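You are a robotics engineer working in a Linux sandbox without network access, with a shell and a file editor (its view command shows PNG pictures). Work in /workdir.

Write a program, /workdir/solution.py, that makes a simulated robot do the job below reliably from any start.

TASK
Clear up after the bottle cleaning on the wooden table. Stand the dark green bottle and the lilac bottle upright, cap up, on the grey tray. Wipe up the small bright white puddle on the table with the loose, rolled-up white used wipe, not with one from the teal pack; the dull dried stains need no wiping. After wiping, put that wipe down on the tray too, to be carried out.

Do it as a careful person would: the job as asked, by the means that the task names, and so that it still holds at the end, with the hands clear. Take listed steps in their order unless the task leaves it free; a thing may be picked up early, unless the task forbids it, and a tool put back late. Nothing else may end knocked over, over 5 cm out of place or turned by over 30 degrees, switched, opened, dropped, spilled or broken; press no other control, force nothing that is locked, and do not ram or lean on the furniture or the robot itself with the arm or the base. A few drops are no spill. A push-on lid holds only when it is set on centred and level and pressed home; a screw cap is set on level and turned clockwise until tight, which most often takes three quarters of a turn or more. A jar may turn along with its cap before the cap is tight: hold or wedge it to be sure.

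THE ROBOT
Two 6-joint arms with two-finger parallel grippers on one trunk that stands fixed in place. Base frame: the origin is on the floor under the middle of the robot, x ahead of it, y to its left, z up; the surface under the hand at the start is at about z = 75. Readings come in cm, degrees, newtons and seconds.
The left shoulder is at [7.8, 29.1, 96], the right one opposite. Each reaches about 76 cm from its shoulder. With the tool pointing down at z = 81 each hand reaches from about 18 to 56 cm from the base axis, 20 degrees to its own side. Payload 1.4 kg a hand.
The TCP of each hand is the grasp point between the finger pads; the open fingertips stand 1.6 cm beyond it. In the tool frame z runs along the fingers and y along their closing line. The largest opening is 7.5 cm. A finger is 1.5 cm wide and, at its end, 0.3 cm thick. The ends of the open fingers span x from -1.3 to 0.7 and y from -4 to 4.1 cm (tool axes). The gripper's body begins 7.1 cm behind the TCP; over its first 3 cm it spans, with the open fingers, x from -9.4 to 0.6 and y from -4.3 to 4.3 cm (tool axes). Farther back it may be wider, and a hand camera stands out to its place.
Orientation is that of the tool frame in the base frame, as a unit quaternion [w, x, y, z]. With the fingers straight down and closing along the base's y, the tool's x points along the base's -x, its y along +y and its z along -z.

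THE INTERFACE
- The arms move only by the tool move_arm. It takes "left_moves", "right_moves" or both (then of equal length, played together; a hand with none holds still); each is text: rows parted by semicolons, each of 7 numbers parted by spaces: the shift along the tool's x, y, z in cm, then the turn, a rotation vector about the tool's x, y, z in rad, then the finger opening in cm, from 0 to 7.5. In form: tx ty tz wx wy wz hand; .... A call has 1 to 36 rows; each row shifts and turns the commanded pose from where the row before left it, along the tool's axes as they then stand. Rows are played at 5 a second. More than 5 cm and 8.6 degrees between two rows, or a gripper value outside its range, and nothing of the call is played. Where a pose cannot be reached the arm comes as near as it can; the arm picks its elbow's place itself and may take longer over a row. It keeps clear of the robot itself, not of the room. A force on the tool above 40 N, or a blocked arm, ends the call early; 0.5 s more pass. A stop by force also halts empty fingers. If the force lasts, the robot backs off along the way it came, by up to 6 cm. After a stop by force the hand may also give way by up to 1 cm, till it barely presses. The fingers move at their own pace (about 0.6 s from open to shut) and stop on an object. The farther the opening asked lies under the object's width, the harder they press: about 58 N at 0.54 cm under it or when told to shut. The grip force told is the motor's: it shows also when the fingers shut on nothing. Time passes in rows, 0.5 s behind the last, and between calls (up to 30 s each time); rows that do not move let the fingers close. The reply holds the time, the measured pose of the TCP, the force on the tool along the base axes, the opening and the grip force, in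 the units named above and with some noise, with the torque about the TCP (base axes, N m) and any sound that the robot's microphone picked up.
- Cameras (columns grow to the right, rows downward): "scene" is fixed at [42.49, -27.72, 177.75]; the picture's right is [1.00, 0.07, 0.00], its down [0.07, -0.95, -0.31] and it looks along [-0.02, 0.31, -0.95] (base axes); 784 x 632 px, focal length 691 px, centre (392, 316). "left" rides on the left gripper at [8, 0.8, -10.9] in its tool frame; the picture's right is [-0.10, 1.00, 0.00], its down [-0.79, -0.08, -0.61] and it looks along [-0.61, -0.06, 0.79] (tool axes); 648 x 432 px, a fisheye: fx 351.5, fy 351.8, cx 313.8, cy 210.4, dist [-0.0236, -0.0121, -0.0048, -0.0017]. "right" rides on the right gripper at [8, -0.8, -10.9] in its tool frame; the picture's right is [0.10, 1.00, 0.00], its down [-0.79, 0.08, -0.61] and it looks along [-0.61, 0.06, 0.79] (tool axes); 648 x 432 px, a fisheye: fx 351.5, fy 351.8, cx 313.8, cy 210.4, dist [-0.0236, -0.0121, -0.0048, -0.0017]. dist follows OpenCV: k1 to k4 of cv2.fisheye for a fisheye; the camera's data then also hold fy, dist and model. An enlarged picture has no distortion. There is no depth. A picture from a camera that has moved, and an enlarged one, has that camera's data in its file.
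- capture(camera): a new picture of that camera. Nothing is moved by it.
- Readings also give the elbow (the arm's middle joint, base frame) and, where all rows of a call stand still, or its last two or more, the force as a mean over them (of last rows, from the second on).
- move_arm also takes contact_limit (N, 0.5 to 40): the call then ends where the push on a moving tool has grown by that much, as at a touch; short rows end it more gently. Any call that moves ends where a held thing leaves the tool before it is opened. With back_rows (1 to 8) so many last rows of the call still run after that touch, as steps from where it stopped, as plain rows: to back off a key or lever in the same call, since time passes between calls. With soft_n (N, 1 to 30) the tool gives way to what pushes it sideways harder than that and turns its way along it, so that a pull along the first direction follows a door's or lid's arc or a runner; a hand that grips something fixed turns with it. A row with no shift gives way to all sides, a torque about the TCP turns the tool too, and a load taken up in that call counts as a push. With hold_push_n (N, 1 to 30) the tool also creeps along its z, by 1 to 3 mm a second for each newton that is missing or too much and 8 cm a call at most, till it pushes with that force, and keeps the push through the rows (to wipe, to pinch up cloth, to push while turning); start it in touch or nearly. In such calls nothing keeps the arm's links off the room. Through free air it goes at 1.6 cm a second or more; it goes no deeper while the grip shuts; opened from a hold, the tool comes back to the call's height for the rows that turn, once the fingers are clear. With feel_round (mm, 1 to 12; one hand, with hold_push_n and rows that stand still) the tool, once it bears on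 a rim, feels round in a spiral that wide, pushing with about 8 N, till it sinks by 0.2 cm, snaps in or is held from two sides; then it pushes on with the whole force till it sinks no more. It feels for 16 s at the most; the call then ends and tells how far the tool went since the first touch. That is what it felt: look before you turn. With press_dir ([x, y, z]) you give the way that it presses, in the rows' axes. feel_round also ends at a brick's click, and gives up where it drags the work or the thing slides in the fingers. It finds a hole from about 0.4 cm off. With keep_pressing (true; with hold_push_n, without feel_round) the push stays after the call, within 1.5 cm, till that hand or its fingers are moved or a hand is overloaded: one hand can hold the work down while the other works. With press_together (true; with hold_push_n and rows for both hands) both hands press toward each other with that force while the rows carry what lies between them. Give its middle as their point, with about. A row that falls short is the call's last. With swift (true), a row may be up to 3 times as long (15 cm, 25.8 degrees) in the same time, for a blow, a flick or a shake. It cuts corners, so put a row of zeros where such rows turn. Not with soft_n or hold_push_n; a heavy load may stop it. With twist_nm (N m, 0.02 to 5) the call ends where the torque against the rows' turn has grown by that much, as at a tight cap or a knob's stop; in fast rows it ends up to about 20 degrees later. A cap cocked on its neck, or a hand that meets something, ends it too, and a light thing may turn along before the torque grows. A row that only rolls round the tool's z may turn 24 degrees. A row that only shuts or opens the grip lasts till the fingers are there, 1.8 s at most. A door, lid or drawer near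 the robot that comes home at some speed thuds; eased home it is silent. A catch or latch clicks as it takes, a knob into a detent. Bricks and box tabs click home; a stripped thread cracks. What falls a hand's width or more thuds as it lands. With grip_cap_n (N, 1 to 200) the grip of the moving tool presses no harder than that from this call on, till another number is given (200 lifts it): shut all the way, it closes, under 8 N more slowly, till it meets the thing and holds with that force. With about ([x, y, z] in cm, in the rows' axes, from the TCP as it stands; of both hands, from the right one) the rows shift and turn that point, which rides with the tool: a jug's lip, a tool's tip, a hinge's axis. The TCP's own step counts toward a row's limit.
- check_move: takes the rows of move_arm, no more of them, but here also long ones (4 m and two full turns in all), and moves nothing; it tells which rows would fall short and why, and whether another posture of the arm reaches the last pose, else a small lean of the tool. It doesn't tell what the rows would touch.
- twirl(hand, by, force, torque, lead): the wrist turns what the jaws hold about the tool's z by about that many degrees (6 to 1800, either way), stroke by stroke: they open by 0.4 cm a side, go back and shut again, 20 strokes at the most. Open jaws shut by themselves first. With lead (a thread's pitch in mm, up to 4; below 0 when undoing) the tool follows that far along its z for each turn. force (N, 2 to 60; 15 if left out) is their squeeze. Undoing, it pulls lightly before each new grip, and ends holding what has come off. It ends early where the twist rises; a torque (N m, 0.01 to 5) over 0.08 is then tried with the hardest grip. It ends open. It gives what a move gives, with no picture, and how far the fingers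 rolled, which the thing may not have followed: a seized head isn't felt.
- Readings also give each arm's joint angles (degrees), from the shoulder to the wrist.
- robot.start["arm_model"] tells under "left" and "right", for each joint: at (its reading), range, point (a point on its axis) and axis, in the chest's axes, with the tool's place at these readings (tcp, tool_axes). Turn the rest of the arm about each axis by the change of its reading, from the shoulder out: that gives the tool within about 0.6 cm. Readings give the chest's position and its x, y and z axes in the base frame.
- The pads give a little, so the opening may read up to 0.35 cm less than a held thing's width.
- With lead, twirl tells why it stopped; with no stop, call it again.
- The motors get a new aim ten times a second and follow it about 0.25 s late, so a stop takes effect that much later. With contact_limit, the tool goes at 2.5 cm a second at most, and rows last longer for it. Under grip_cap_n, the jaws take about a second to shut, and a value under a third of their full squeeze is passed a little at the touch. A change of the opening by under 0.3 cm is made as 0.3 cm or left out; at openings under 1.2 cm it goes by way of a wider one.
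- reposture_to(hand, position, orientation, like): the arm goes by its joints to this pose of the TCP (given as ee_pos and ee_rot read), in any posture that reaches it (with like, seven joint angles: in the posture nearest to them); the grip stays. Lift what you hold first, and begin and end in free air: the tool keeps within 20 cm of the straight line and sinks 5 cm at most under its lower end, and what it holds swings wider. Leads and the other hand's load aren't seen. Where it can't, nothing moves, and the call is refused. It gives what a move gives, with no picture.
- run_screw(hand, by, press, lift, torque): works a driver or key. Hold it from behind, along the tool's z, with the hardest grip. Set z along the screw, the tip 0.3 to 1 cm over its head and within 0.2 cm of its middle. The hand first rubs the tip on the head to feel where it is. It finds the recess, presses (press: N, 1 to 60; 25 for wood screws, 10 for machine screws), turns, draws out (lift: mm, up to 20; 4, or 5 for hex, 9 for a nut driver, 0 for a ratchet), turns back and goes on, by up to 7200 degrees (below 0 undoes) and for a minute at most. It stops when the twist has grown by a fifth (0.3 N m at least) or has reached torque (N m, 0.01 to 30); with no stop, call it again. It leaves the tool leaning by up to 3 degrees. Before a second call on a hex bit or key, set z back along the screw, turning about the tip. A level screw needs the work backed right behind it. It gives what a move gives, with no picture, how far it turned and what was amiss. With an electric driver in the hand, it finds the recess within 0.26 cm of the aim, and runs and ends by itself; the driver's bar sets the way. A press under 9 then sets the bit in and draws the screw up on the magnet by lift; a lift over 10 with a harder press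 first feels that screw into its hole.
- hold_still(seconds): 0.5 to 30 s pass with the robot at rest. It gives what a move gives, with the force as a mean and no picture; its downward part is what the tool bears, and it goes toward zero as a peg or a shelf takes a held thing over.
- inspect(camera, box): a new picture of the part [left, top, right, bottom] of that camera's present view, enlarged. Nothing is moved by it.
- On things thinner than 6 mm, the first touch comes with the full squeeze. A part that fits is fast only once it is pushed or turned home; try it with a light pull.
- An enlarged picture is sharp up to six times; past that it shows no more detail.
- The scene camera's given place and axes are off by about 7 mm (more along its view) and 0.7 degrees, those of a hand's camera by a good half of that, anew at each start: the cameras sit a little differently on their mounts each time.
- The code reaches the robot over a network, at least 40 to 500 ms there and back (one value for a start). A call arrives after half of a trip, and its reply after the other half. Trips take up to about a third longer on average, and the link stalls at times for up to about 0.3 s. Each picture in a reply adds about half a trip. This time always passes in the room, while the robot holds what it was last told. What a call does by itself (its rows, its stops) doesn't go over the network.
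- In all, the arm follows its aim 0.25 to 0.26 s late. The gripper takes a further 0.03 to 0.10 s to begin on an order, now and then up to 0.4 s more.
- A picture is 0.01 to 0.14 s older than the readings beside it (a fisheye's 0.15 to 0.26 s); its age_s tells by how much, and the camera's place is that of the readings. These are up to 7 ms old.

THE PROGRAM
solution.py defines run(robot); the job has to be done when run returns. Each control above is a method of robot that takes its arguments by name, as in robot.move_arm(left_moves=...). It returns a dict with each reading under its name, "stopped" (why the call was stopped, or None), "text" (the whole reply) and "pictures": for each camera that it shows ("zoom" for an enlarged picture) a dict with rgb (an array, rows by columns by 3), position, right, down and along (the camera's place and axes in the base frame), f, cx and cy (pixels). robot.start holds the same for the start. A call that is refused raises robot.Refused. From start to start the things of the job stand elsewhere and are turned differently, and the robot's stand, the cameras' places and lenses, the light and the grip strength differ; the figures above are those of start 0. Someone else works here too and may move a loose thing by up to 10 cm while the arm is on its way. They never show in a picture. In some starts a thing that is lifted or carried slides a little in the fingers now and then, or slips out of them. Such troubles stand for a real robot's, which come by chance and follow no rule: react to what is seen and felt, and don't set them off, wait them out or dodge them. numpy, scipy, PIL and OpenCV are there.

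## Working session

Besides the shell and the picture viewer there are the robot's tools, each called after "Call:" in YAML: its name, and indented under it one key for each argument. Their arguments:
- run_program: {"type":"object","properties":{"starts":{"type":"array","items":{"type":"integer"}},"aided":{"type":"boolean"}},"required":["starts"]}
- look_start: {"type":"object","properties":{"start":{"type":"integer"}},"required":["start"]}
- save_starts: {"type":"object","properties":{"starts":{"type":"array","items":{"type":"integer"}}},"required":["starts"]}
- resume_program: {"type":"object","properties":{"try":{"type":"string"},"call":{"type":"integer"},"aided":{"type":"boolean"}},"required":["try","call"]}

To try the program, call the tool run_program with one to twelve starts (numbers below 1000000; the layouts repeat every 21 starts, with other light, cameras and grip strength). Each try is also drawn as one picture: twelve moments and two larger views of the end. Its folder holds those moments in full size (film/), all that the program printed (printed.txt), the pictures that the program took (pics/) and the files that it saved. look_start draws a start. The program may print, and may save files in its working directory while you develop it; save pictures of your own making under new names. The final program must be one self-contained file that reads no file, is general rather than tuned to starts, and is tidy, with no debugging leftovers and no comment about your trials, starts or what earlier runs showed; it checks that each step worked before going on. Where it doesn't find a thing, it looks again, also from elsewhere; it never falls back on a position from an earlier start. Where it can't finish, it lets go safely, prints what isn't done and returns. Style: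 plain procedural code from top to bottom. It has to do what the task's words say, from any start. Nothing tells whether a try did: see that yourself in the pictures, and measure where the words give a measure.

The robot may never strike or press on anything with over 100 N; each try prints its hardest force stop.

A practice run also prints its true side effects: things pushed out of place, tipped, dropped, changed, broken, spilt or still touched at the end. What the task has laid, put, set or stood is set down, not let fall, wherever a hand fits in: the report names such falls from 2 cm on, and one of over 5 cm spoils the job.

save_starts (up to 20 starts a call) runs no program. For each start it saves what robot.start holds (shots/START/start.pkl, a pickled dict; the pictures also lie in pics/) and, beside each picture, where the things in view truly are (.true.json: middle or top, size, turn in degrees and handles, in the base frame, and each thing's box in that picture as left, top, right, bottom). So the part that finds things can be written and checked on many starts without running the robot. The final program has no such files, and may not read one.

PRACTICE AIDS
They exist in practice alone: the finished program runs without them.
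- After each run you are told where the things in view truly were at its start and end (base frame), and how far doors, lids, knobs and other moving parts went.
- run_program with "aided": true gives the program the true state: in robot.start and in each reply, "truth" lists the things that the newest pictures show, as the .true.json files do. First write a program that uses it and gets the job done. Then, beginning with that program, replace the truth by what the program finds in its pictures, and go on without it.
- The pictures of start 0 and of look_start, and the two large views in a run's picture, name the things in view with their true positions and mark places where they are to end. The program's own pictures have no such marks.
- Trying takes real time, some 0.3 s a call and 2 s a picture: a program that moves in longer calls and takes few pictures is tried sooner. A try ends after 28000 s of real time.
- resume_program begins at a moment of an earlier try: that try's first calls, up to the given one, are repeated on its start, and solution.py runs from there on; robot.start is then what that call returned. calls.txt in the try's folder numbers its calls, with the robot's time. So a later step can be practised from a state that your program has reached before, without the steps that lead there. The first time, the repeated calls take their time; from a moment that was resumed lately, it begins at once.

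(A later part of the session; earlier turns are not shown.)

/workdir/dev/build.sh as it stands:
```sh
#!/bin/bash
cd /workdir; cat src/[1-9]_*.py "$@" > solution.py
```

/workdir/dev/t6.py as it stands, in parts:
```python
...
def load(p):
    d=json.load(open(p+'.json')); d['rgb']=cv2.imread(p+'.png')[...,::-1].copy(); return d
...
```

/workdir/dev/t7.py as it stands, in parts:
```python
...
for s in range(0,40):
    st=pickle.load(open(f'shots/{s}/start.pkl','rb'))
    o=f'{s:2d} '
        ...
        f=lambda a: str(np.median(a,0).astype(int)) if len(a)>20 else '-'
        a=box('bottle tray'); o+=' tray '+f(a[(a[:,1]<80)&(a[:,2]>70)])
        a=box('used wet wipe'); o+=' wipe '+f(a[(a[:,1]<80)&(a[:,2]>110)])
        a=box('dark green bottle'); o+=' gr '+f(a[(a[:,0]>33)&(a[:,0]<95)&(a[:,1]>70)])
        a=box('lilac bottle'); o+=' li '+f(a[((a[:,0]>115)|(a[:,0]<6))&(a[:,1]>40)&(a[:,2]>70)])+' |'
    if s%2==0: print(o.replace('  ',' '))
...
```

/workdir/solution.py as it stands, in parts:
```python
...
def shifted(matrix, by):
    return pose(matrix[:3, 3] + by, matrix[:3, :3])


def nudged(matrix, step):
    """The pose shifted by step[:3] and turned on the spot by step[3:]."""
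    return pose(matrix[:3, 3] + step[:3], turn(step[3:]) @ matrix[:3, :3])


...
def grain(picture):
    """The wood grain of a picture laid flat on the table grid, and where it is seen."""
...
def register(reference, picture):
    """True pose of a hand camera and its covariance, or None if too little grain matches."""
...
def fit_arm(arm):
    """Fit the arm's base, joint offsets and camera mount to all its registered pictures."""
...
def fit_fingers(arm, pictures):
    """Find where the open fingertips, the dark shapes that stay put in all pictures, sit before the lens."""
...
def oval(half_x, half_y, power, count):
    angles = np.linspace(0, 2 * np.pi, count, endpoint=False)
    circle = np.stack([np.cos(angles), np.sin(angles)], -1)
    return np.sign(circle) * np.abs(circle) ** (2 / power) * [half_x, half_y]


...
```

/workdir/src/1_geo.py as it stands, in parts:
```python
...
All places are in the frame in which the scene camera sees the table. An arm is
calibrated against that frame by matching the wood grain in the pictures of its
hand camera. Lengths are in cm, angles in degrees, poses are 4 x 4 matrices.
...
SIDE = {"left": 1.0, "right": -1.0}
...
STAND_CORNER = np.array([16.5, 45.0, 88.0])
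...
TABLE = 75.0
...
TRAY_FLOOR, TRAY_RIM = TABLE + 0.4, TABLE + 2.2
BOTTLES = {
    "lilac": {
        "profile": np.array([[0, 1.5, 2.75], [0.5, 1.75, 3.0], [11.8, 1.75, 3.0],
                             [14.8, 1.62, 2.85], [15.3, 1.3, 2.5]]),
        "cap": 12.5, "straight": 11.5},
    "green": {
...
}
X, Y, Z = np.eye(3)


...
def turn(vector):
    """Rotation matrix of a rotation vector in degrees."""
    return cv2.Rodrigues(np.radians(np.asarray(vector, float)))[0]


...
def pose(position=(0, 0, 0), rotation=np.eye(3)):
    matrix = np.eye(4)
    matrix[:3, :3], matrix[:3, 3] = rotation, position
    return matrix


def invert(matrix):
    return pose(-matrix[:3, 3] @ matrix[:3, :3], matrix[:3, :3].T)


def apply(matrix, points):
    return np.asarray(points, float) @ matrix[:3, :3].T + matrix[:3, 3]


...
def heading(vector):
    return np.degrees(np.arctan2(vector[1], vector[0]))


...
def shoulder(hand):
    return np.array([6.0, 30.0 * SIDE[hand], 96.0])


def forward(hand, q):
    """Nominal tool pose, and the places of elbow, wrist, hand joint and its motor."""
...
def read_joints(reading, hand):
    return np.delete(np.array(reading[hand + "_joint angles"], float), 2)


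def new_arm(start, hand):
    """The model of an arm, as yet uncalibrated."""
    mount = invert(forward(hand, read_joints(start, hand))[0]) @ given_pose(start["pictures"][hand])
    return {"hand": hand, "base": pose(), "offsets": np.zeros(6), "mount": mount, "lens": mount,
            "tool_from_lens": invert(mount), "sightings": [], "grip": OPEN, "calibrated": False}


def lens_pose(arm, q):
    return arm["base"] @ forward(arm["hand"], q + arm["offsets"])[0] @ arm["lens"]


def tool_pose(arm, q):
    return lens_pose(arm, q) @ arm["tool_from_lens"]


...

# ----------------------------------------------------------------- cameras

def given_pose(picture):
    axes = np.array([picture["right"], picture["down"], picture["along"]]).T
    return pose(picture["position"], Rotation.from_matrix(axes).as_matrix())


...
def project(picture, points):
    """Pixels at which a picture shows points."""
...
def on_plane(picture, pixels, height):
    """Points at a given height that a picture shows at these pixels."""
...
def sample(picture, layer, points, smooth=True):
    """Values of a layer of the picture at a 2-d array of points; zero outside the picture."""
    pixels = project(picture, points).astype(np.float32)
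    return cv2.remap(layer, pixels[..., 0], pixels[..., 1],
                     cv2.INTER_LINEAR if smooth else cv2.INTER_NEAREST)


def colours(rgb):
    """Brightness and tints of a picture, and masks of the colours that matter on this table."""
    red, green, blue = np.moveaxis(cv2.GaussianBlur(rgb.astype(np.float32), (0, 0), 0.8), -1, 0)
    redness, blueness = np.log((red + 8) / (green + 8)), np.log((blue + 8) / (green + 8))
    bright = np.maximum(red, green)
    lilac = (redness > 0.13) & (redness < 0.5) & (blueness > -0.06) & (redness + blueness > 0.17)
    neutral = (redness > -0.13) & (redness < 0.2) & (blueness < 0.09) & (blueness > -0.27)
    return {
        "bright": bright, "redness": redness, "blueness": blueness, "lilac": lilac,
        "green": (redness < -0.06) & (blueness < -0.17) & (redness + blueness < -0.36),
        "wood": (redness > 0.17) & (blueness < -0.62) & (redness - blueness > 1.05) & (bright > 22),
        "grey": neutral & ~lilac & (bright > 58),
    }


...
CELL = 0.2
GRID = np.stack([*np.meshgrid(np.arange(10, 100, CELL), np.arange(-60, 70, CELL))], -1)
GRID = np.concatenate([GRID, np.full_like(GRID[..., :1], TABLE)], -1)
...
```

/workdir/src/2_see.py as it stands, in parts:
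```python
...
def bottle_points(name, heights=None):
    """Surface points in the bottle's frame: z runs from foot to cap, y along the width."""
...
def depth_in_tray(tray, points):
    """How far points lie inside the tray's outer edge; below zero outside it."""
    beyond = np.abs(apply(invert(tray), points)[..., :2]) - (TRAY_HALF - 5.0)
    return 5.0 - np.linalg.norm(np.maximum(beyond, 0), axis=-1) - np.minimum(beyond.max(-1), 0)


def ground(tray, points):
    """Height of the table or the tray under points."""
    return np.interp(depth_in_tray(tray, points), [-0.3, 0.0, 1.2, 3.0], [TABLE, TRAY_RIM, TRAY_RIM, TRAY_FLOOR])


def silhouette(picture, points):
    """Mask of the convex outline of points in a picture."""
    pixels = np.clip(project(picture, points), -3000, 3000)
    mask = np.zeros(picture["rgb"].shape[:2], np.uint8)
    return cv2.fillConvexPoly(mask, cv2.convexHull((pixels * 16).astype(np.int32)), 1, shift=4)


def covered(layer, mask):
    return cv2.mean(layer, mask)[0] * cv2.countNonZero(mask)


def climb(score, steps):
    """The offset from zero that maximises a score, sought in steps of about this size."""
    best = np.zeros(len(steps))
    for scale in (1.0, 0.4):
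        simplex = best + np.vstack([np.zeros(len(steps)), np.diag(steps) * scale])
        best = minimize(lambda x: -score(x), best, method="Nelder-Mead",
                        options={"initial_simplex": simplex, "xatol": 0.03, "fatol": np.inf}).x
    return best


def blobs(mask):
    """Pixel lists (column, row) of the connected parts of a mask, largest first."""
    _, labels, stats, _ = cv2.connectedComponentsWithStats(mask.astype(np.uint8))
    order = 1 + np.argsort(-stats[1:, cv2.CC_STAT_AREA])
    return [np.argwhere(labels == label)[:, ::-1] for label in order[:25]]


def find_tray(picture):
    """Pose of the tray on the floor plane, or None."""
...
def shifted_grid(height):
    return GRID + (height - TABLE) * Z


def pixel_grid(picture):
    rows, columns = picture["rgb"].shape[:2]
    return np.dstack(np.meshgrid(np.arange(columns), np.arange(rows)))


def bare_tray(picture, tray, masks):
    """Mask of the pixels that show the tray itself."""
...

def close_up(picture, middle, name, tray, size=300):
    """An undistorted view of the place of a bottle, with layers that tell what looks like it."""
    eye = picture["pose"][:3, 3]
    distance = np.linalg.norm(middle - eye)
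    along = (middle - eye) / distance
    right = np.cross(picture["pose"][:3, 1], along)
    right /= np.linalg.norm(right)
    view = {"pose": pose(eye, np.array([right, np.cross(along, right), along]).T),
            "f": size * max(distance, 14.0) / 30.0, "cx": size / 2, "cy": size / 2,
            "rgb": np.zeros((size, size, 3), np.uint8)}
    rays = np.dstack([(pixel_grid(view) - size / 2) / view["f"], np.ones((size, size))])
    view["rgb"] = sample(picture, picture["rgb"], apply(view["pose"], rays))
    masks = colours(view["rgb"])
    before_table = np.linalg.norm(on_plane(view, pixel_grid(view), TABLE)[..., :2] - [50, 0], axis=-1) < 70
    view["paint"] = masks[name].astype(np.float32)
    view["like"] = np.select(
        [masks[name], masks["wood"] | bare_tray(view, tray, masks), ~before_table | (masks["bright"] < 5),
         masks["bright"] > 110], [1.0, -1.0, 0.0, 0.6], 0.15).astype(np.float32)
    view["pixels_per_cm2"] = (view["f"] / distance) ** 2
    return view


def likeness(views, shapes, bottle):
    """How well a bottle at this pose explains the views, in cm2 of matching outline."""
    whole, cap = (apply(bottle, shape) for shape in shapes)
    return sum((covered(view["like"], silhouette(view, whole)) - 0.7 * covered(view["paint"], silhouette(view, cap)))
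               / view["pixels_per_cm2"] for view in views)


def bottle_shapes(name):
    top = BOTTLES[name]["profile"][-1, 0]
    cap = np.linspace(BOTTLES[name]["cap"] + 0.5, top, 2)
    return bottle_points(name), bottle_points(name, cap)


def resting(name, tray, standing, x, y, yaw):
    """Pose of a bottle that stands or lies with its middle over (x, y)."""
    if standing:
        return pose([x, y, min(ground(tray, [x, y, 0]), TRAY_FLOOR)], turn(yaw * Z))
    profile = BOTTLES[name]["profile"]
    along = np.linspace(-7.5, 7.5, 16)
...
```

View /workdir/dev/t.png

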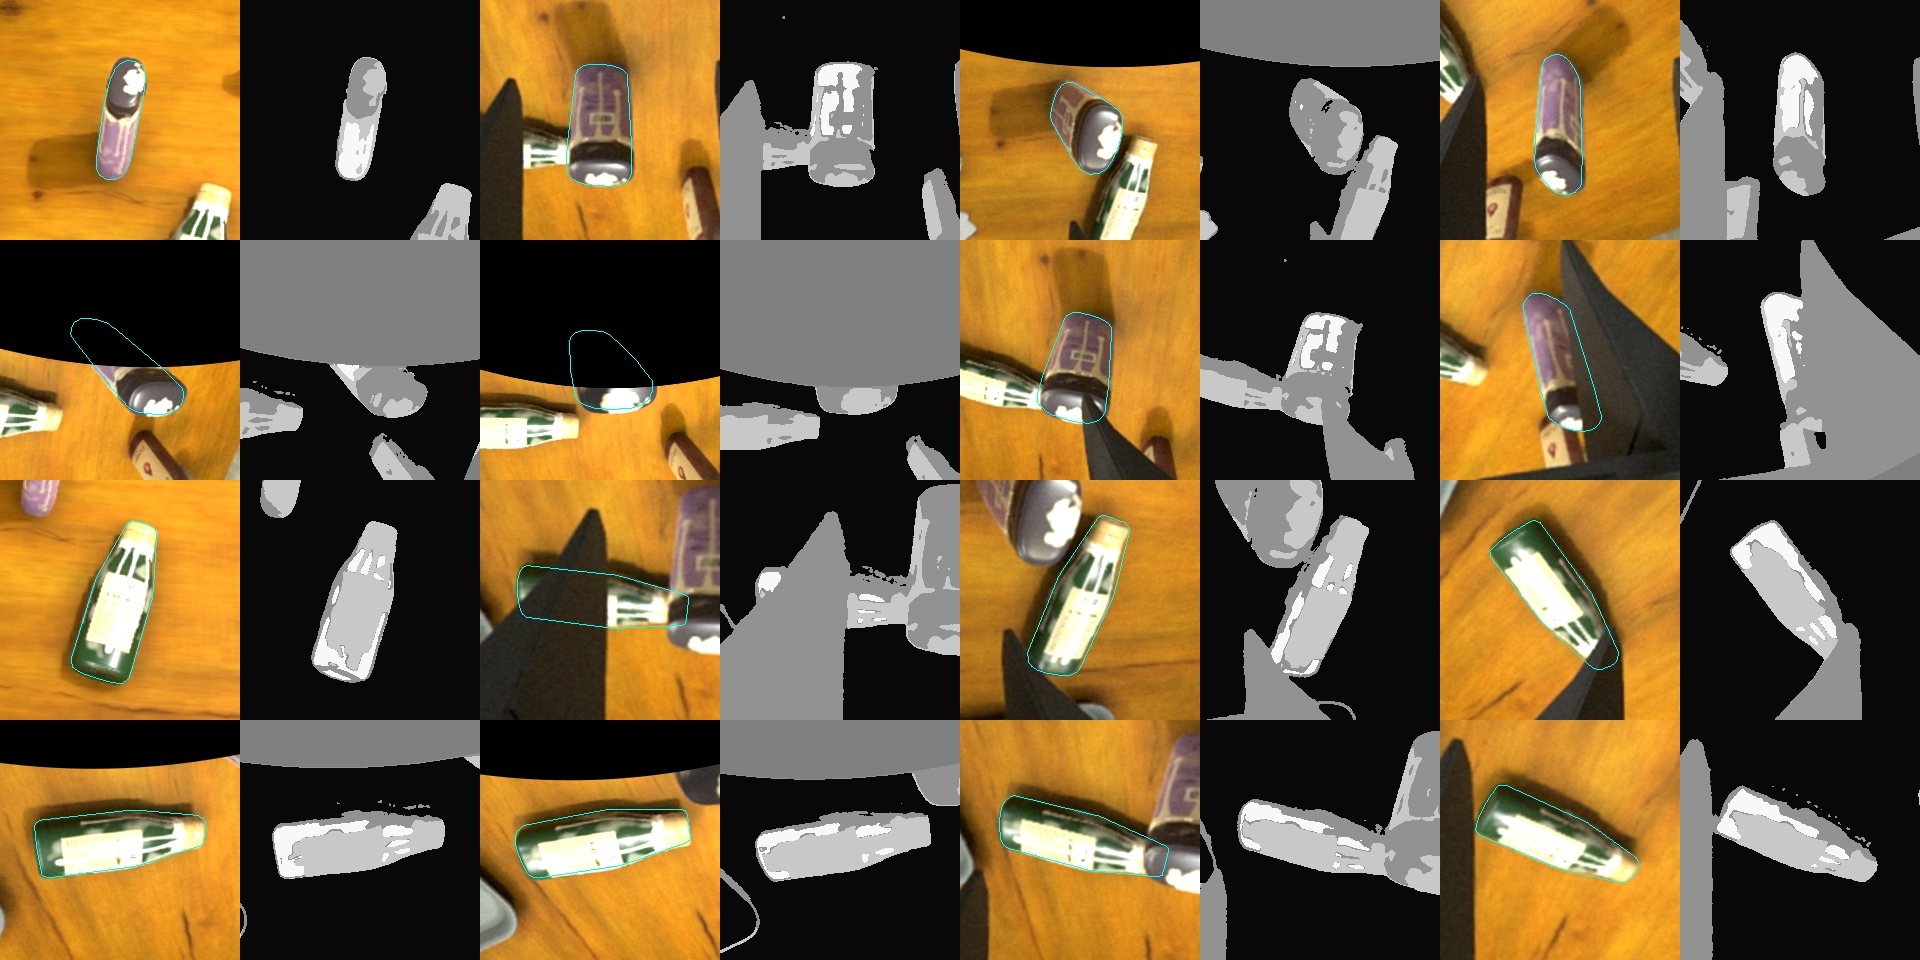

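```bash
cd /workdir && python3 - <<'EOF'
import re
s=open('src/2_see.py').read()
i=s.index('def close_up'); 
s=s[:i]+'''def close_up(picture, middle, name, tray, size=300):
    """An undistorted view of the place of a bottle, with layers that tell what looks like it."""
    eye = picture["pose"][:3, 3]
    distance = np.linalg.norm(middle - eye)
    along = (middle - eye) / distance
    right = np.cross(picture["pose"][:3, 1], along)
    right /= np.linalg.norm(right)
    view = {"pose": pose(eye, np.array([right, np.cross(along, right), along]).T),
            "f": size * max(distance, 14.0) / 30.0, "cx": size / 2, "cy": size / 2,
            "rgb": np.zeros((size, size, 3), np.uint8)}
    rays = apply(view["pose"], np.dstack([(pixel_grid(view) - size / 2) / view["f"], np.ones((size, size))]))
    view["rgb"] = sample(picture, picture["rgb"], rays)
    view["clear"] = sample(picture, picture["clear"], rays, smooth=False)
    masks = colours(view["rgb"])
    before_table = np.linalg.norm(on_plane(view, pixel_grid(view), TABLE)[..., :2] - [50, 0], axis=-1) < 70
    view["paint"] = (masks[name] * view["clear"]).astype(np.float32)
    like = np.select([masks[name], masks["wood"] | bare_tray(view, tray, masks), ~before_table], [1.0, -1.0, 0.0], 0.7)
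    view["like"] = (like * view["clear"]).astype(np.float32)
    view["weight"] = (1.0 if "dist" in picture else 0.5) * (distance / view["f"]) ** 2
    return view


def likeness(views, shapes, bottle):
    """How well a bottle at this pose explains the views, in cm2 of matching outline."""
    whole, cap = (apply(bottle, shape) for shape in shapes)
    score = 0.0
    for view in views:
        inside = silhouette(view, whole)
        score += view["weight"] * (covered(view["like"], inside) + 0.5 * covered(view["paint"], inside)
                                   - 1.2 * covered(view["paint"], silhouette(view, cap)))
    return score


def bottle_shapes(name):
    """Points of the whole bottle and of its cap."""
    top = BOTTLES[name]["profile"][-1, 0]
    return bottle_points(name), bottle_points(name, [BOTTLES[name]["cap"] + 0.5, top])


def resting(name, tray, standing, x, y, yaw):
    """Pose of a bottle that stands or lies with its middle over (x, y)."""
    if standing:
        return pose([x, y, min(ground(tray, [x, y, 0]), TRAY_FLOOR)], turn(yaw * Z))
    profile = BOTTLES[name]["profile"]
    along = np.linspace(-7.5, 7.5, 16)
    floor = ground(tray, np.array([x, y, 0]) + np.outer(along, turn(yaw * Z)[:, 0]))
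    needed = floor + np.interp(along + MIDDLE[2], profile[:, 0], profile[:, 1])
    slopes = np.linspace(-0.25, 0.25, 21)
    heights = (needed - np.outer(slopes, along)).max(1)
    best = (heights + 0.01 * np.abs(slopes)).argmin()
    axes = turn(yaw * Z) @ turn((90 - np.degrees(np.arctan(slopes[best]))) * Y)
    return pose(np.array([x, y, heights[best]]) - axes @ MIDDLE, axes)


def is_standing(bottle):
    return bottle[2, 2] > 0.7


def refit_bottle(views, name, tray, bottle):
    """The resting pose near this one that explains the views best."""
    shapes, standing = bottle_shapes(name), is_standing(bottle)
    place = np.array([*apply(bottle, MIDDLE)[:2], heading(bottle[:, 0 if standing else 2])])
    step = climb(lambda x: likeness(views, shapes, resting(name, tray, standing, *(place + x))), [0.8, 0.8, 15.0])
    return resting(name, tray, standing, *(place + step))


def is_plausible(view, name, bottle):
    """Whether the outline of a bottle at this pose is in sight, well filled and holds most of its colour."""
    inside = silhouette(view, apply(bottle, bottle_points(name)))
    in_sight, painted = covered(view["clear"], inside), covered(view["paint"], inside)
    return (in_sight > 0.4 * cv2.countNonZero(inside) and covered(view["like"], inside) > 0.45 * in_sight
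            and painted > max(0.04 * in_sight, 0.7 * view["paint"].sum()))


def find_bottle(pictures, name, tray):
    """Pose of a resting bottle that the first picture shows and the others agree with, or None."""
    paint = colours(pictures[0]["rgb"])[name] * pictures[0]["clear"]
    paint = cv2.morphologyEx(paint, cv2.MORPH_OPEN, np.ones((2, 2), np.uint8))
    shapes = bottle_shapes(name)
    best, best_score = None, 0.0
    for pixels in blobs(cv2.dilate(paint, np.ones((13, 13), np.uint8)))[:3]:
        pixels = pixels[paint[pixels[:, 1], pixels[:, 0]] > 0]
        seeds = {True: on_plane(pictures[0], pixels.mean(0), TABLE + 7),
                 False: on_plane(pictures[0], pixels.mean(0), TABLE + 2.5)}
        if len(pixels) < 40 or np.linalg.norm(seeds[True][:2]) > 95:
            continue
        views = [close_up(picture, seeds[True], name, tray) for picture in pictures]
        for standing, yaws in ((True, range(0, 180, 30)), (False, range(0, 360, 20))):
            guesses = [resting(name, tray, standing, seeds[standing][0] + dx, seeds[standing][1] + dy, yaw)
                       for yaw in yaws for dx, dy in itertools.product((-2.5, 0, 2.5), repeat=2)]
            for guess in sorted(guesses, key=lambda guess: -likeness(views, shapes, guess))[:3]:
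                bottle = refit_bottle(views, name, tray, guess)
                score = likeness(views, shapes, bottle)
                if score > best_score and is_plausible(views[0], name, bottle):
                    best, best_score = bottle, score
    return best


def fit_held(pictures, name, tray, tool, grasp):
    """The tool's pose in the frame of the bottle that it holds, which may have slid or tilted between the pads."""
    shapes = bottle_shapes(name)
    views = [close_up(picture, apply(tool @ invert(grasp), MIDDLE), name, tray) for picture in pictures]

    def slid(x):
        return pose(x[:3], turn(x[3] * Y)) @ invert(grasp)

    def score(x):
        return likeness(views, shapes, tool @ slid(x)) - np.sum((x / [2.5, 0.6, 2.0, 14.0]) ** 2)

    return invert(slid(climb(score, [0.8, 0.2, 0.8, 6.0])))


def outlines(picture, bottles):
    """Mask of the bottles in a picture, with a margin."""
    mask = np.zeros(picture["clear"].shape, np.uint8)
    for name, bottle in bottles.items():
        mask |= silhouette(picture, apply(bottle, (bottle_points(name) - MIDDLE) * [1.35, 1.2, 1.1] + MIDDLE))
    return mask


def white_patches(picture, tray, bottles, height):
    """White things that lie free on the wood or on the tray, each as its outline at the given height."""
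    masks = colours(picture["rgb"])
    over_tray = depth_in_tray(tray, on_plane(picture, pixel_grid(picture), TRAY_RIM - 0.5)) > -0.8
    bare = bare_tray(picture, tray, masks)
    visible = (picture["clear"] > 0) & (outlines(picture, bottles) == 0)
    white, backing, seen = (sample(picture, (mask & visible).astype(np.uint8), shifted_grid(height), smooth=False)
                            for mask in (masks["grey"] & ~(over_tray & bare), masks["wood"] | bare, True))
    white = cv2.morphologyEx(white * (GRID[..., 0] > STAND_CORNER[0] - 2), cv2.MORPH_OPEN, np.ones((5, 5), np.uint8))
    patches = []
    for cells in blobs(cv2.morphologyEx(white, cv2.MORPH_CLOSE, np.ones((3, 3), np.uint8))):
        hull = cv2.fillConvexPoly(np.zeros_like(white), cv2.convexHull(cells), 1)
        ring = cv2.dilate(hull, np.ones((15, 15), np.uint8)) - cv2.dilate(hull, np.ones((7, 7), np.uint8))
        places = shifted_grid(height)[cells[:, 1], cells[:, 0]]
        if len(cells) * CELL ** 2 > 4 and covered(backing, ring) > 0.75 * covered(seen, ring):
            spreads, axes = np.linalg.eigh(np.cov(places[:, :2].T))
            patches.append({"middle": places.mean(0), "yaw": heading(axes[:, 1]), "places": places[::7],
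                            "width": np.sqrt(12 * spreads[0]), "length": np.sqrt(12 * spreads[1]),
                            "area": len(cells) * CELL ** 2, "in_sight": cv2.mean(seen, ring)[0]})
    return [patch for patch in patches if patch["in_sight"] > 0.7 and np.linalg.norm(patch["middle"][:2]) < 75]


def find_wipe(picture, tray, bottles):
    """The white patch that is most like the rolled-up wipe, or None."""
    patches = [patch for patch in white_patches(picture, tray, bottles, TABLE + 1.2)
               if 7 < patch["length"] < 14 and 1.3 < patch["width"] < 6]
    return min(patches, key=lambda patch: abs(patch["length"] - 10) + abs(patch["width"] - 2.8), default=None)


def find_puddle(picture, tray, bottles):
    """The white patch on the table that is most like a small puddle, or None."""
    patches = [patch for patch in white_patches(picture, tray, bottles, TABLE)
               if 2 < patch["width"] and patch["length"] < 7 and depth_in_tray(tray, patch["middle"]) < -1]
    return max(patches, key=lambda patch: patch["area"], default=None)


def find_clutter(picture, tray, bottles, flat_things):
    """Points that fill whatever else stands about, as far as its outline in the picture allows."""
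    masks = colours(picture["rgb"])
    taken = (~(masks["wood"] | bare_tray(picture, tray, masks))).astype(np.uint8)
    taken = cv2.morphologyEx(cv2.morphologyEx(taken, cv2.MORPH_CLOSE, np.ones((3, 3), np.uint8)),
                             cv2.MORPH_OPEN, np.ones((9, 9), np.uint8))
    known = outlines(picture, bottles) | (1 - picture["clear"])
    for thing in flat_things:
        known |= cv2.dilate(silhouette(picture, thing["places"]), np.ones((11, 11), np.uint8))
    levels = np.array([shifted_grid(height)[::5, ::5] for height in TABLE + np.arange(0.5, 19, 1.5)])
    filled = np.cumprod([sample(picture, taken, level, smooth=False) for level in levels], 0)
    unknown = filled * np.array([sample(picture, 1 - known, level, smooth=False) for level in levels])
    return levels[(filled > 0) & (unknown.sum(0) > 2) & (levels[..., 0] > STAND_CORNER[0] + 3.5)]
'''
open('src/2_see.py','w').write(s)
g=open('src/1_geo.py').read()
g=g.replace('X, Y, Z = np.eye(3)\n','MIDDLE = np.array([0.0, 0.0, 8.0])\nX, Y, Z = np.eye(3)\n')
g=g.replace('''

# ----------------------------------------------------------------- cameras
''','''

def hand_spheres(opening):
    """Spheres (x, y, z, radius) in the tool's frame that cover the hand; the first four are the fingertips."""
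    finger = np.array([[0.4, 0.2, 1.4, 0.2], [-1.1, 0.2, 1.4, 0.2],
                       [0.1, 0.5, -0.5, 0.55], [-2.4, 0.5, -0.5, 0.55],
                       [-0.3, 0.9, -2.6, 0.9], [-2.0, 0.9, -2.6, 0.9], [-3.7, 0.9, -2.8, 0.9],
                       [-1.0, 2.0, -5.3, 1.7], [-3.6, 2.0, -5.3, 1.7], [-6.0, 2.0, -5.6, 1.7],
                       [-8.2, 2.6, -6.6, 1.4]]) + [0, opening / 2, 0, 0]
    fingers = np.stack([finger, finger * [1, -1, 1, 1]], 1).reshape(-1, 4)
    palm = [[x, y, -8.0, 2.2] for x in (-1.4, -4.4, -7.4) for y in (-3.0, 0.0, 3.0)]
    rest = [[-4.4, 0, -12.0, 3.8], [8.7, 0, -11.8, 2.4], [5.0, 0, -11.5, 1.2], [2.0, 0, -11.5, 1.2]]
    return np.vstack([fingers, palm, rest])


def arm_spheres(arm, q, opening):
    """Spheres (x, y, z, radius) that cover the hand and the arm."""
    hand = hand_spheres(opening)
    elbow, wrist, joint, motor = apply(arm["base"], forward(arm["hand"], q + arm["offsets"])[1])
    links = np.vstack([joint, motor, np.linspace(wrist, elbow, 6), np.linspace(elbow, shoulder(arm["hand"]), 5)[1:-1]])
    return np.vstack([np.column_stack([apply(tool_pose(arm, q), hand[:, :3]), hand[:, 3]]),
                      np.column_stack([links, np.full(len(links), 4.6)])])


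# ----------------------------------------------------------------- cameras
''')
g=g.replace('''def colours(rgb):''','''def silhouette(picture, points):
    """Mask of the convex outline of points in a picture."""
    pixels = np.clip(project(picture, points), -3000, 3000)
    mask = np.zeros(picture["rgb"].shape[:2], np.uint8)
    return cv2.fillConvexPoly(mask, cv2.convexHull((pixels * 16).astype(np.int32)), 1, shift=4)


def hand_picture(picture, arm, q, opening):
    """A hand camera's picture with its pose, and a mask of what the gripper leaves clear."""
    picture = dict(picture, pose=lens_pose(arm, q))
    edges = [(1.7, -1.4, 0.4), (-2.5, -4.6, 1.9), (-4.8, -7.2, 3.4), (-6.0, -9.5, 4.5)]
    parts = [[(x, side * (opening / 2 + y), z) for z, back, thick in edges for x in (0.7, back) for y in (-0.1, thick)]
             for side in (-1, 1)]
    parts.append([(x, y, z) for x in (0.7, -9.5) for y in range(-8, 9, 2) for z in (-5.7, -10.0)])
    hidden = np.max([silhouette(picture, apply(tool_pose(arm, q), part)) for part in parts], 0)
    return dict(picture, clear=1 - cv2.dilate(hidden, np.ones((7, 7), np.uint8)))


def scene_picture(picture, spheres):
    """A scene camera's picture with its pose, and a mask of what the arms leave clear."""
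    picture = dict(picture, pose=given_pose(picture), clear=np.ones(picture["rgb"].shape[:2], np.uint8))
    depths = apply(invert(picture["pose"]), spheres[:, :3])[:, 2]
    for (u, v), radius, depth in zip(project(picture, spheres[:, :3]), spheres[:, 3], depths):
        if depth > 10:
            cv2.circle(picture["clear"], (int(u), int(v)), int((1.15 * radius + 0.7) * picture["f"] / depth), 0, -1)
    return picture


def colours(rgb):''')
open('src/1_geo.py','w').write(g)
s=open('src/2_see.py').read()
i=s.index('def silhouette'); j=s.index('def covered')
open('src/2_see.py','w').write(s[:i]+s[j:])
EOF
dev/build.sh && cat > dev/t8.py <<'EOF'
import sys,time,json,pickle; sys.path.insert(0,'.')
from solution import *
np.set_printoptions(suppress=True,precision=1,linewidth=200)
tiles=[]
for s in map(int,sys.argv[1:]) if len(sys.argv)>1 else range(21):
    st=pickle.load(open(f'shots/{s}/start.pkl','rb'))
    sph=np.vstack([arm_spheres(new_arm(st,h),read_joints(st,h),7.5) for h in SIDE])
    pic=scene_picture(st['pictures']['scene'],sph)
    T={t['name']:t for t in json.load(open(f'shots/{s}/pics/000_scene.true.json'))['things']}
    t0=time.time(); tray=find_tray(pic); t=T['bottle tray']; o=f'{s:2d} '
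    bottles={}
    for n,tn in (('green','dark green bottle'),('lilac','lilac bottle')):
        B=find_bottle([pic],n,tray); t=T.get(tn)
        if B is None: o+=f' {n} NONE'; continue
        bottles[n]=B
        c=apply(B,[0,0,8 if n=='green' else 7.3])
        yaw=(heading(B[:,1])-t['yaw']+90)%180-90
        o+=f' | {n} {"S" if is_standing(B) else "L%.0f"%heading(B[:,2])} {(c-t["centre"])[:2]} {yaw:.0f}'
    W=find_wipe(pic,tray,bottles); P=find_puddle(pic,tray,bottles)
    for n,w in (('wipe',W),('pud',P)):
        o+=f' | {n} '+('NONE' if w is None else f'{w["middle"][:2]} {w["length"]:.1f}x{w["width"]:.1f}')
    if P: o+=' d%.0f'%depth_in_tray(tray,P['middle'])
    C=find_clutter(pic,tray,bottles,[w for w in (W,P) if w])
    print(o,'%.1fs'%(time.time()-t0))
    im=(pic['rgb'][...,::-1]*(0.5+0.5*pic['clear'][...,None])).astype(np.uint8).copy()
    for p,(u,v) in zip(C,project(pic,C*[1,1,0]+[0,0,75])): cv2.circle(im,(int(u),int(v)),2,(255,int((p[2]-75)*13),int((p[2]-75)*13)),-1)
    cv2.putText(im,str(s),(5,30),0,1,(0,255,255),2)
    tiles.append(cv2.resize(im,(392,316),interpolation=cv2.INTER_AREA))
while len(tiles)%5: tiles.append(0*tiles[0])
cv2.imwrite('dev/t.png',np.vstack([np.hstack(tiles[i:i+5]) for i in range(0,len(tiles),5)]))
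EOF
python3 dev/t8.py
```

```text
 0  | green L76 [-0.7 -0.5] -0 | lilac S [-0.7 -0.9] -7 | wipe [31.  19.3] 10.0x2.6 | pud NONE 1.5s
 1  | green L76 [-0.4  0.2] -0 | lilac S [-0.4  0.1] 10 | wipe NONE | pud [34.5 15.3] 4.8x3.9 d-7 1.1s
 2  | green L76 [-0.5  0.8] -0 | lilac S [-0.5  0.7] 7 | wipe NONE | pud [34.4 10.8] 4.7x3.8 d-14 1.2s
 3  | green L76 [-0.3  0.1] 0 | lilac S [-0.4  0.2] -5 | wipe NONE | pud [34.8 20. ] 4.7x3.8 d-9 1.1s
 4  | green L75 [-0.4  0.7] -1 | lilac S [-0.4  0.6] -5 | wipe [31.2 20.9] 10.7x2.6 | pud [34.8 10.8] 4.8x3.7 d-14 1.4s
 5  | green L75 [-0.7 -1. ] -1 | lilac S [-0.5 -1.2] 6 | wipe [31.  14.2] 10.2x2.6 | pud [35.2  4.3] 4.2x2.9 d-14 1.5s
 6  | green L74 [-0.   0.1] -2 | lilac S [ 0.6 -0.3] -1 | wipe [32.1 20.3] 10.2x2.4 | pud [35.5 10.4] 4.4x3.6 d-14 1.2s
 7  | green L76 [-0.2  0.2] 0 lilac NONE | wipe NONE | pud [34.9  9.9] 4.8x3.8 d-9 1.2s
 8  | green L76 [-0.1  0.1] 0 lilac NONE | wipe NONE | pud [35.   9.9] 4.7x3.7 d-14 1.0s
 9  | green L76 [-1.   1.5] -0 | lilac S [-0.9  1.2] 5 | wipe [30.6 21.3] 10.4x2.9 | pud [34.5 11.3] 4.6x3.7 d-15 1.2s
10  | green L75 [0.6 1. ] -1 | lilac S [0.8 0.9] -3 | wipe NONE | pud [35.8 11.2] 4.7x3.7 d-14 1.2s
11  | green L75 [-1.2 -0. ] -1 | lilac S [-1.2 -0. ] 4 | wipe [31.8 14.5] 7.8x2.5 | pud [33.9  5.1] 4.7x3.7 d-12 1.8s
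12  | green L76 [0.1 0.7] -0 | lilac S [0.2 0.6] -8 | wipe [31.7 20.9] 10.4x2.6 | pud [35.2 10.8] 4.8x3.8 d-12 1.5s
13  | green L75 [-0.2  2.3] -1 | lilac S [0.  2.5] -9 | wipe [31.2 22.9] 10.8x2.6 | pud [34.7 12.7] 4.7x3.8 d-9 1.6s
14  | green L76 [-0.7  0.5] -0 | lilac S [-0.9  0.2] 6 | wipe NONE | pud [34.3 20.3] 4.7x3.7 d-9 1.1s
15  | green L76 [-1.5  0.9] 0 | lilac S [-1.6  0.8] 7 | wipe NONE | pud [33.6 15.9] 4.7x3.8 d-12 1.5s
16  | green L121 [1.8 0.3] 1 lilac NONE | wipe [24.1 22.5] 10.1x2.5 | pud [38.8 29.3] 5.5x3.4 d-19 1.2s
17  | green L76 [-0.   0.5] -0 | lilac S [-0.2  0.1] -5 | wipe NONE | pud [35.2 15.3] 4.8x3.8 d-9 1.5s
18  | green L76 [-1.  0.] -0 | lilac S [-1.  -0.4] -4 | wipe [30.5 24.9] 10.6x2.6 | pud [34.2 14.8] 4.6x3.7 d-11 1.6s
19  | green L76 [ 1.5 -0.1] -0 | lilac S [ 1.4 -0.4] 2 | wipe [33.8 31.9] 10.7x5.0 | pud [36.9 19.9] 4.7x3.7 d-13 1.6s
20  | green L75 [-1.1  0.7] -1 | lilac S [-0.9  1. ] 7 | wipe NONE | pud [33.9 11. ] 4.7x3.8 d-13 1.2s
```

View /workdir/dev/t.png

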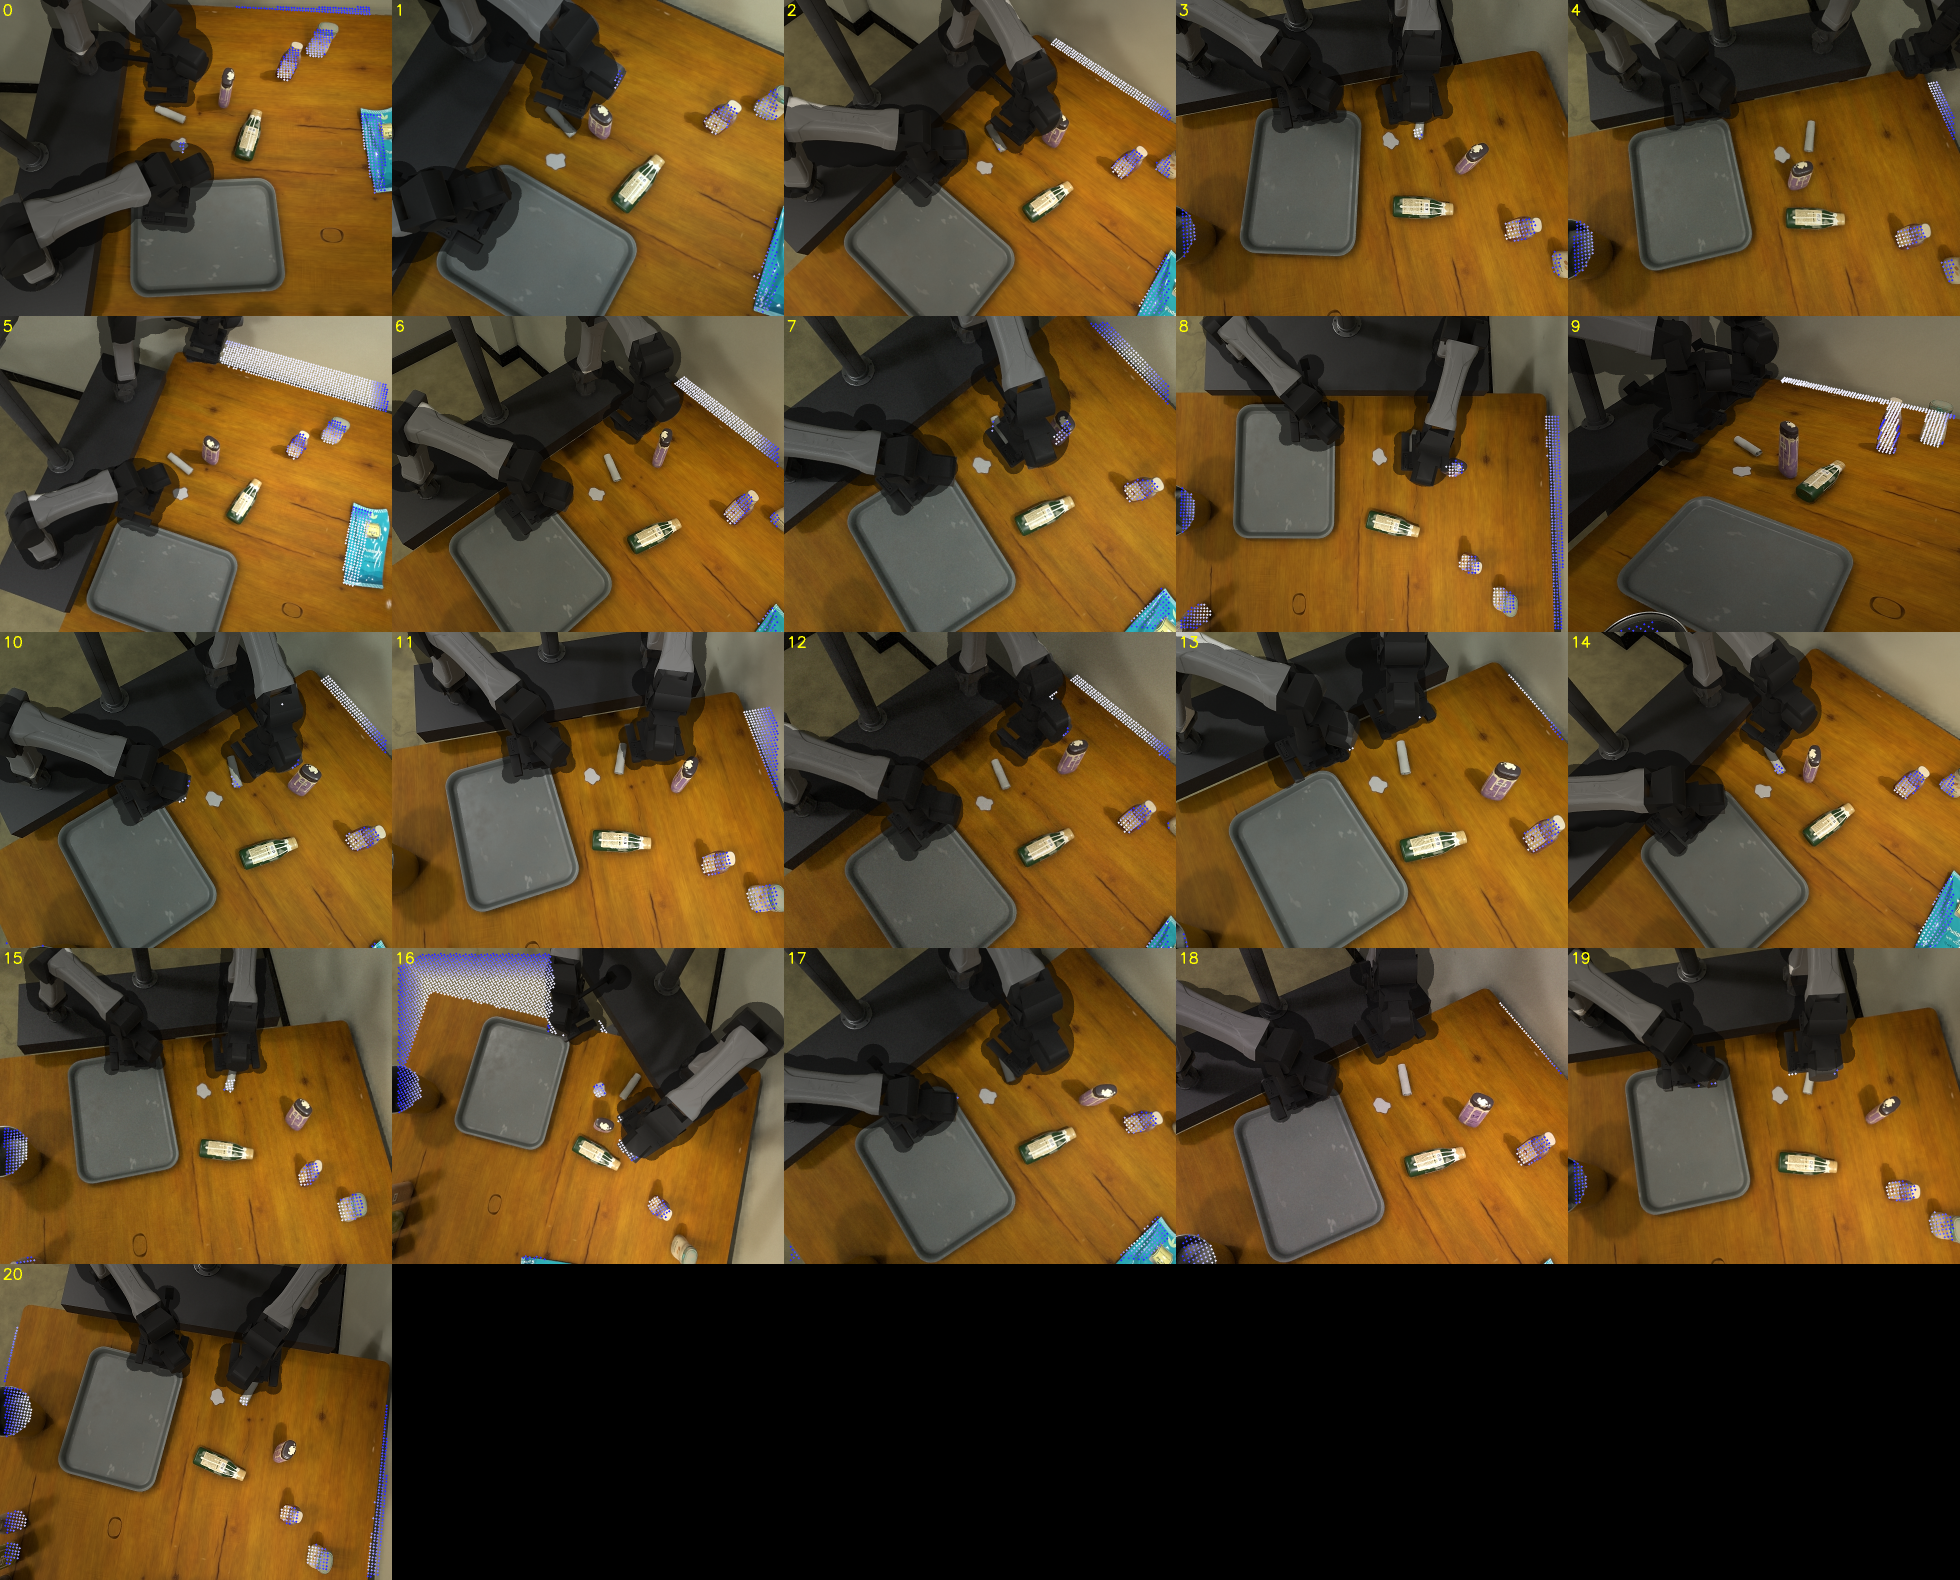

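```bash
cd /workdir && cat > dev/t10.py <<'EOF'
import sys,pickle,json,glob; sys.path.insert(0,'.')
from solution import *
import solution as S
np.set_printoptions(suppress=True,precision=2,linewidth=200)
data=[]
for d,s in (('004_start0',0),('005_start1',1),('005_start7',7),('005_start12',12),('005_start13',13)):
    st=pickle.load(open(f'shots/{s}/start.pkl','rb')); arm=new_arm(st,'left')
    scene=scene_picture(pickle.load(open(f'runs/{d}/scene.pkl','rb'))['pictures']['scene'],np.zeros((0,4))); ref=grain(scene); tray=find_tray(scene)
    H=[pickle.load(open(f,'rb')) for f in sorted(glob.glob(f'runs/{d}/h*.pkl'))]; good=[]
    for r in H:
        q=read_joints(r,'left'); p=hand_picture(r['pictures']['left'],arm,q,7.5); f=register(ref,p)
        if f: arm['sightings'].append((q,*f)); fit_arm(arm); good.append((r,q,f[0]))
    fit_fingers(arm,[r['pictures']['left'] for r in H])
    pics=[dict(hand_picture(r['pictures']['left'],arm,q,7.5),pose=L) for r,q,L in good]
    T={t['name']:t for t in json.load(open(f'shots/{s}/pics/000_scene.true.json'))['things']}
    data.append((s,scene,tray,pics,T)); print(s,len(H),len(good))
pickle.dump(data,open('dev/views.pkl','wb'))
EOF
python3 dev/t10.py
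cat > dev/t11.py <<'EOF'
import sys,pickle,json,glob; sys.path.insert(0,'.')
from solution import *
import solution as S
np.set_printoptions(suppress=True,precision=2,linewidth=200)
data=pickle.load(open('dev/views.pkl','rb'))
name=sys.argv[1]; tn={'lilac':'lilac bottle','green':'dark green bottle'}[name]
sets=[]
for s,scene,tray,pics,T in data:
    B=find_bottle([scene],name,tray); V=[close_up(p,apply(B,MIDDLE),name,tray) for p in [scene]+pics]
    V=[v for v in V if is_plausible(v,name,B)]
    B2=refit_bottle(V,name,tray,B)
    e=lambda B:(heading(B[:,1])-T[tn]['yaw']+90)%180-90
    print(s,len(V),'%.1f %.1f'%(e(B),e(B2)),[int(e(refit_bottle([v],name,tray,B))) for v in V])
    B2=nudged(B2,[0,0,0,0,0,-e(B2)]) if name=='lilac' else B2
    for v in V: v['sym']=np.sign(v['like']).astype(np.float32)
    sets.append([V,B2])
prof=BOTTLES[name]['profile'].copy(); 
if name=='lilac': prof=np.array([[0,1.5,2.75],[0.5,1.75,3],[6,1.75,3],[12,1.75,3],[14.6,1.7,2.9],[15.3,1.3,2.5]])
def pts(prof,power):
    return np.vstack([np.column_stack([oval(a,b,power,24),np.full(24,h)]) for h,a,b in prof])
def sc(prof,power,sets):
    P=pts(prof,power); return sum(covered(v['sym'],silhouette(v,apply(B,P)))*v['weight'] for V,B in sets for v in V)
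power=2.5
for it in range(4):
    for S_ in sets:
        x=climb(lambda x:sc(prof,power,[[S_[0],shifted(S_[1],[x[0],x[1],0])]]),[.2,.2]); S_[1]=shifted(S_[1],[*x,0])
    for i in range(len(prof)):
        for j in (1,2,0):
            if j==0 and i<len(prof)-2: continue
            def f(d):
                p=prof.copy(); p[i,j]+=d; return sc(p,power,sets)-d*d*3
            prof[i,j]+=max((0,-.1,-.05,.05,.1),key=f)
    power=max((power+d for d in (0,-.2,-.1,.1,.2)),key=lambda p:sc(prof,p,sets))
    print(power,prof.tolist(),sc(prof,power,sets))
EOF
python3 dev/t11.py lilac | sed 's/0000000000*[0-9]//g;s/9999999999*[0-9]/9/g'; python3 dev/t11.py green | sed 's/0000000000*[0-9]//g;s/9999999999*[0-9]/9/g'
```

```text
0 7 6
1 13 10
7 13 13
12 13 11
13 13 12
0 3 -7.1 6.3 [-6, 5, 2]
1 5 10.1 -3.8 [8, -6, 5, -8, -6]
7 6 9.4 -3.9 [9, -5, 2, -4, -5, 1]
12 3 -7.6 0.8 [-7, 5, 0]
13 5 -7.6 -0.4 [-8, 7, -5, 2, 6]
2.7 [[0.0, 1.6, 2.85], [0.5, 1.85, 3.1], [6.0, 1.85, 3.1], [12.0, 1.8, 3.0], [14.7, 1.8, 2.949], [15.4, 1.4, 2.6]] 923.425
2.7 [[0.0, 1.7, 2.9], [0.5, 1.9, 3.2], [6.0, 1.85, 3.15], [12.0, 1.8, 3.0], [14.79, 1.8, 2.9], [15.5, 1.5, 2.7]] 940.355
2.7 [[0.0, 1.6, 2.8], [0.5, 1.9, 3.2], [6.0, 1.85, 3.15], [12.0, 1.8, 3.0], [14.85, 1.75, 2.85], [15.55, 1.6, 2.7]] 945.01
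2.7 [[0.0, 1.55, 2.75], [0.5, 1.9, 3.2], [6.0, 1.85, 3.15], [12.0, 1.8, 3.0], [14.85, 1.75, 2.8], [15.55, 1.6, 2.7]] 945.505
0 6 -0.2 0.8 [0, 1, 1, 0, 0, 1]
1 7 -0.2 -0.5 [0, 0, 0, 0, 0, 0, -4]
7 6 0.3 1.0 [0, 1, 0, 2, 1, 4]
12 5 -0.6 -0.1 [0, 0, 0, 0, 4]
13 6 -1.1 -0.8 [-1, -1, -1, -1, 0, 3]
2.5 [[0.0, 1.8, 2.6], [0.5, 1.849, 2.92], [9.3, 2.05, 3.05], [10.5, 1.85, 2.8], [13.7, 1.3, 1.85], [16.3, 1.09, 1.549], [16.65, 1.1, 1.4]] 1759.635
2.5 [[0.0, 1.8, 2.5], [0.5, 1.849, 2.87], [9.3, 2.15, 3.05], [10.5, 1.85, 2.8], [13.7, 1.3, 1.85], [16.3, 1.09, 1.549], [16.65, 1.1, 1.29]] 1762.809
2.5 [[0.0, 1.8, 2.5], [0.5, 1.849, 2.87], [9.3, 2.19, 3.05], [10.5, 1.85, 2.75], [13.7, 1.3, 1.85], [16.3, 1.09, 1.49], [16.7, 1.1, 1.4]] 1765.155
2.5 [[0.0, 1.8, 2.5], [0.5, 1.849, 2.87], [9.3, 2.19, 3.05], [10.5, 1.85, 2.8], [13.7, 1.3, 1.85], [16.3, 1.09, 1.49], [16.7, 1.05, 1.349]] 1765.5749
```

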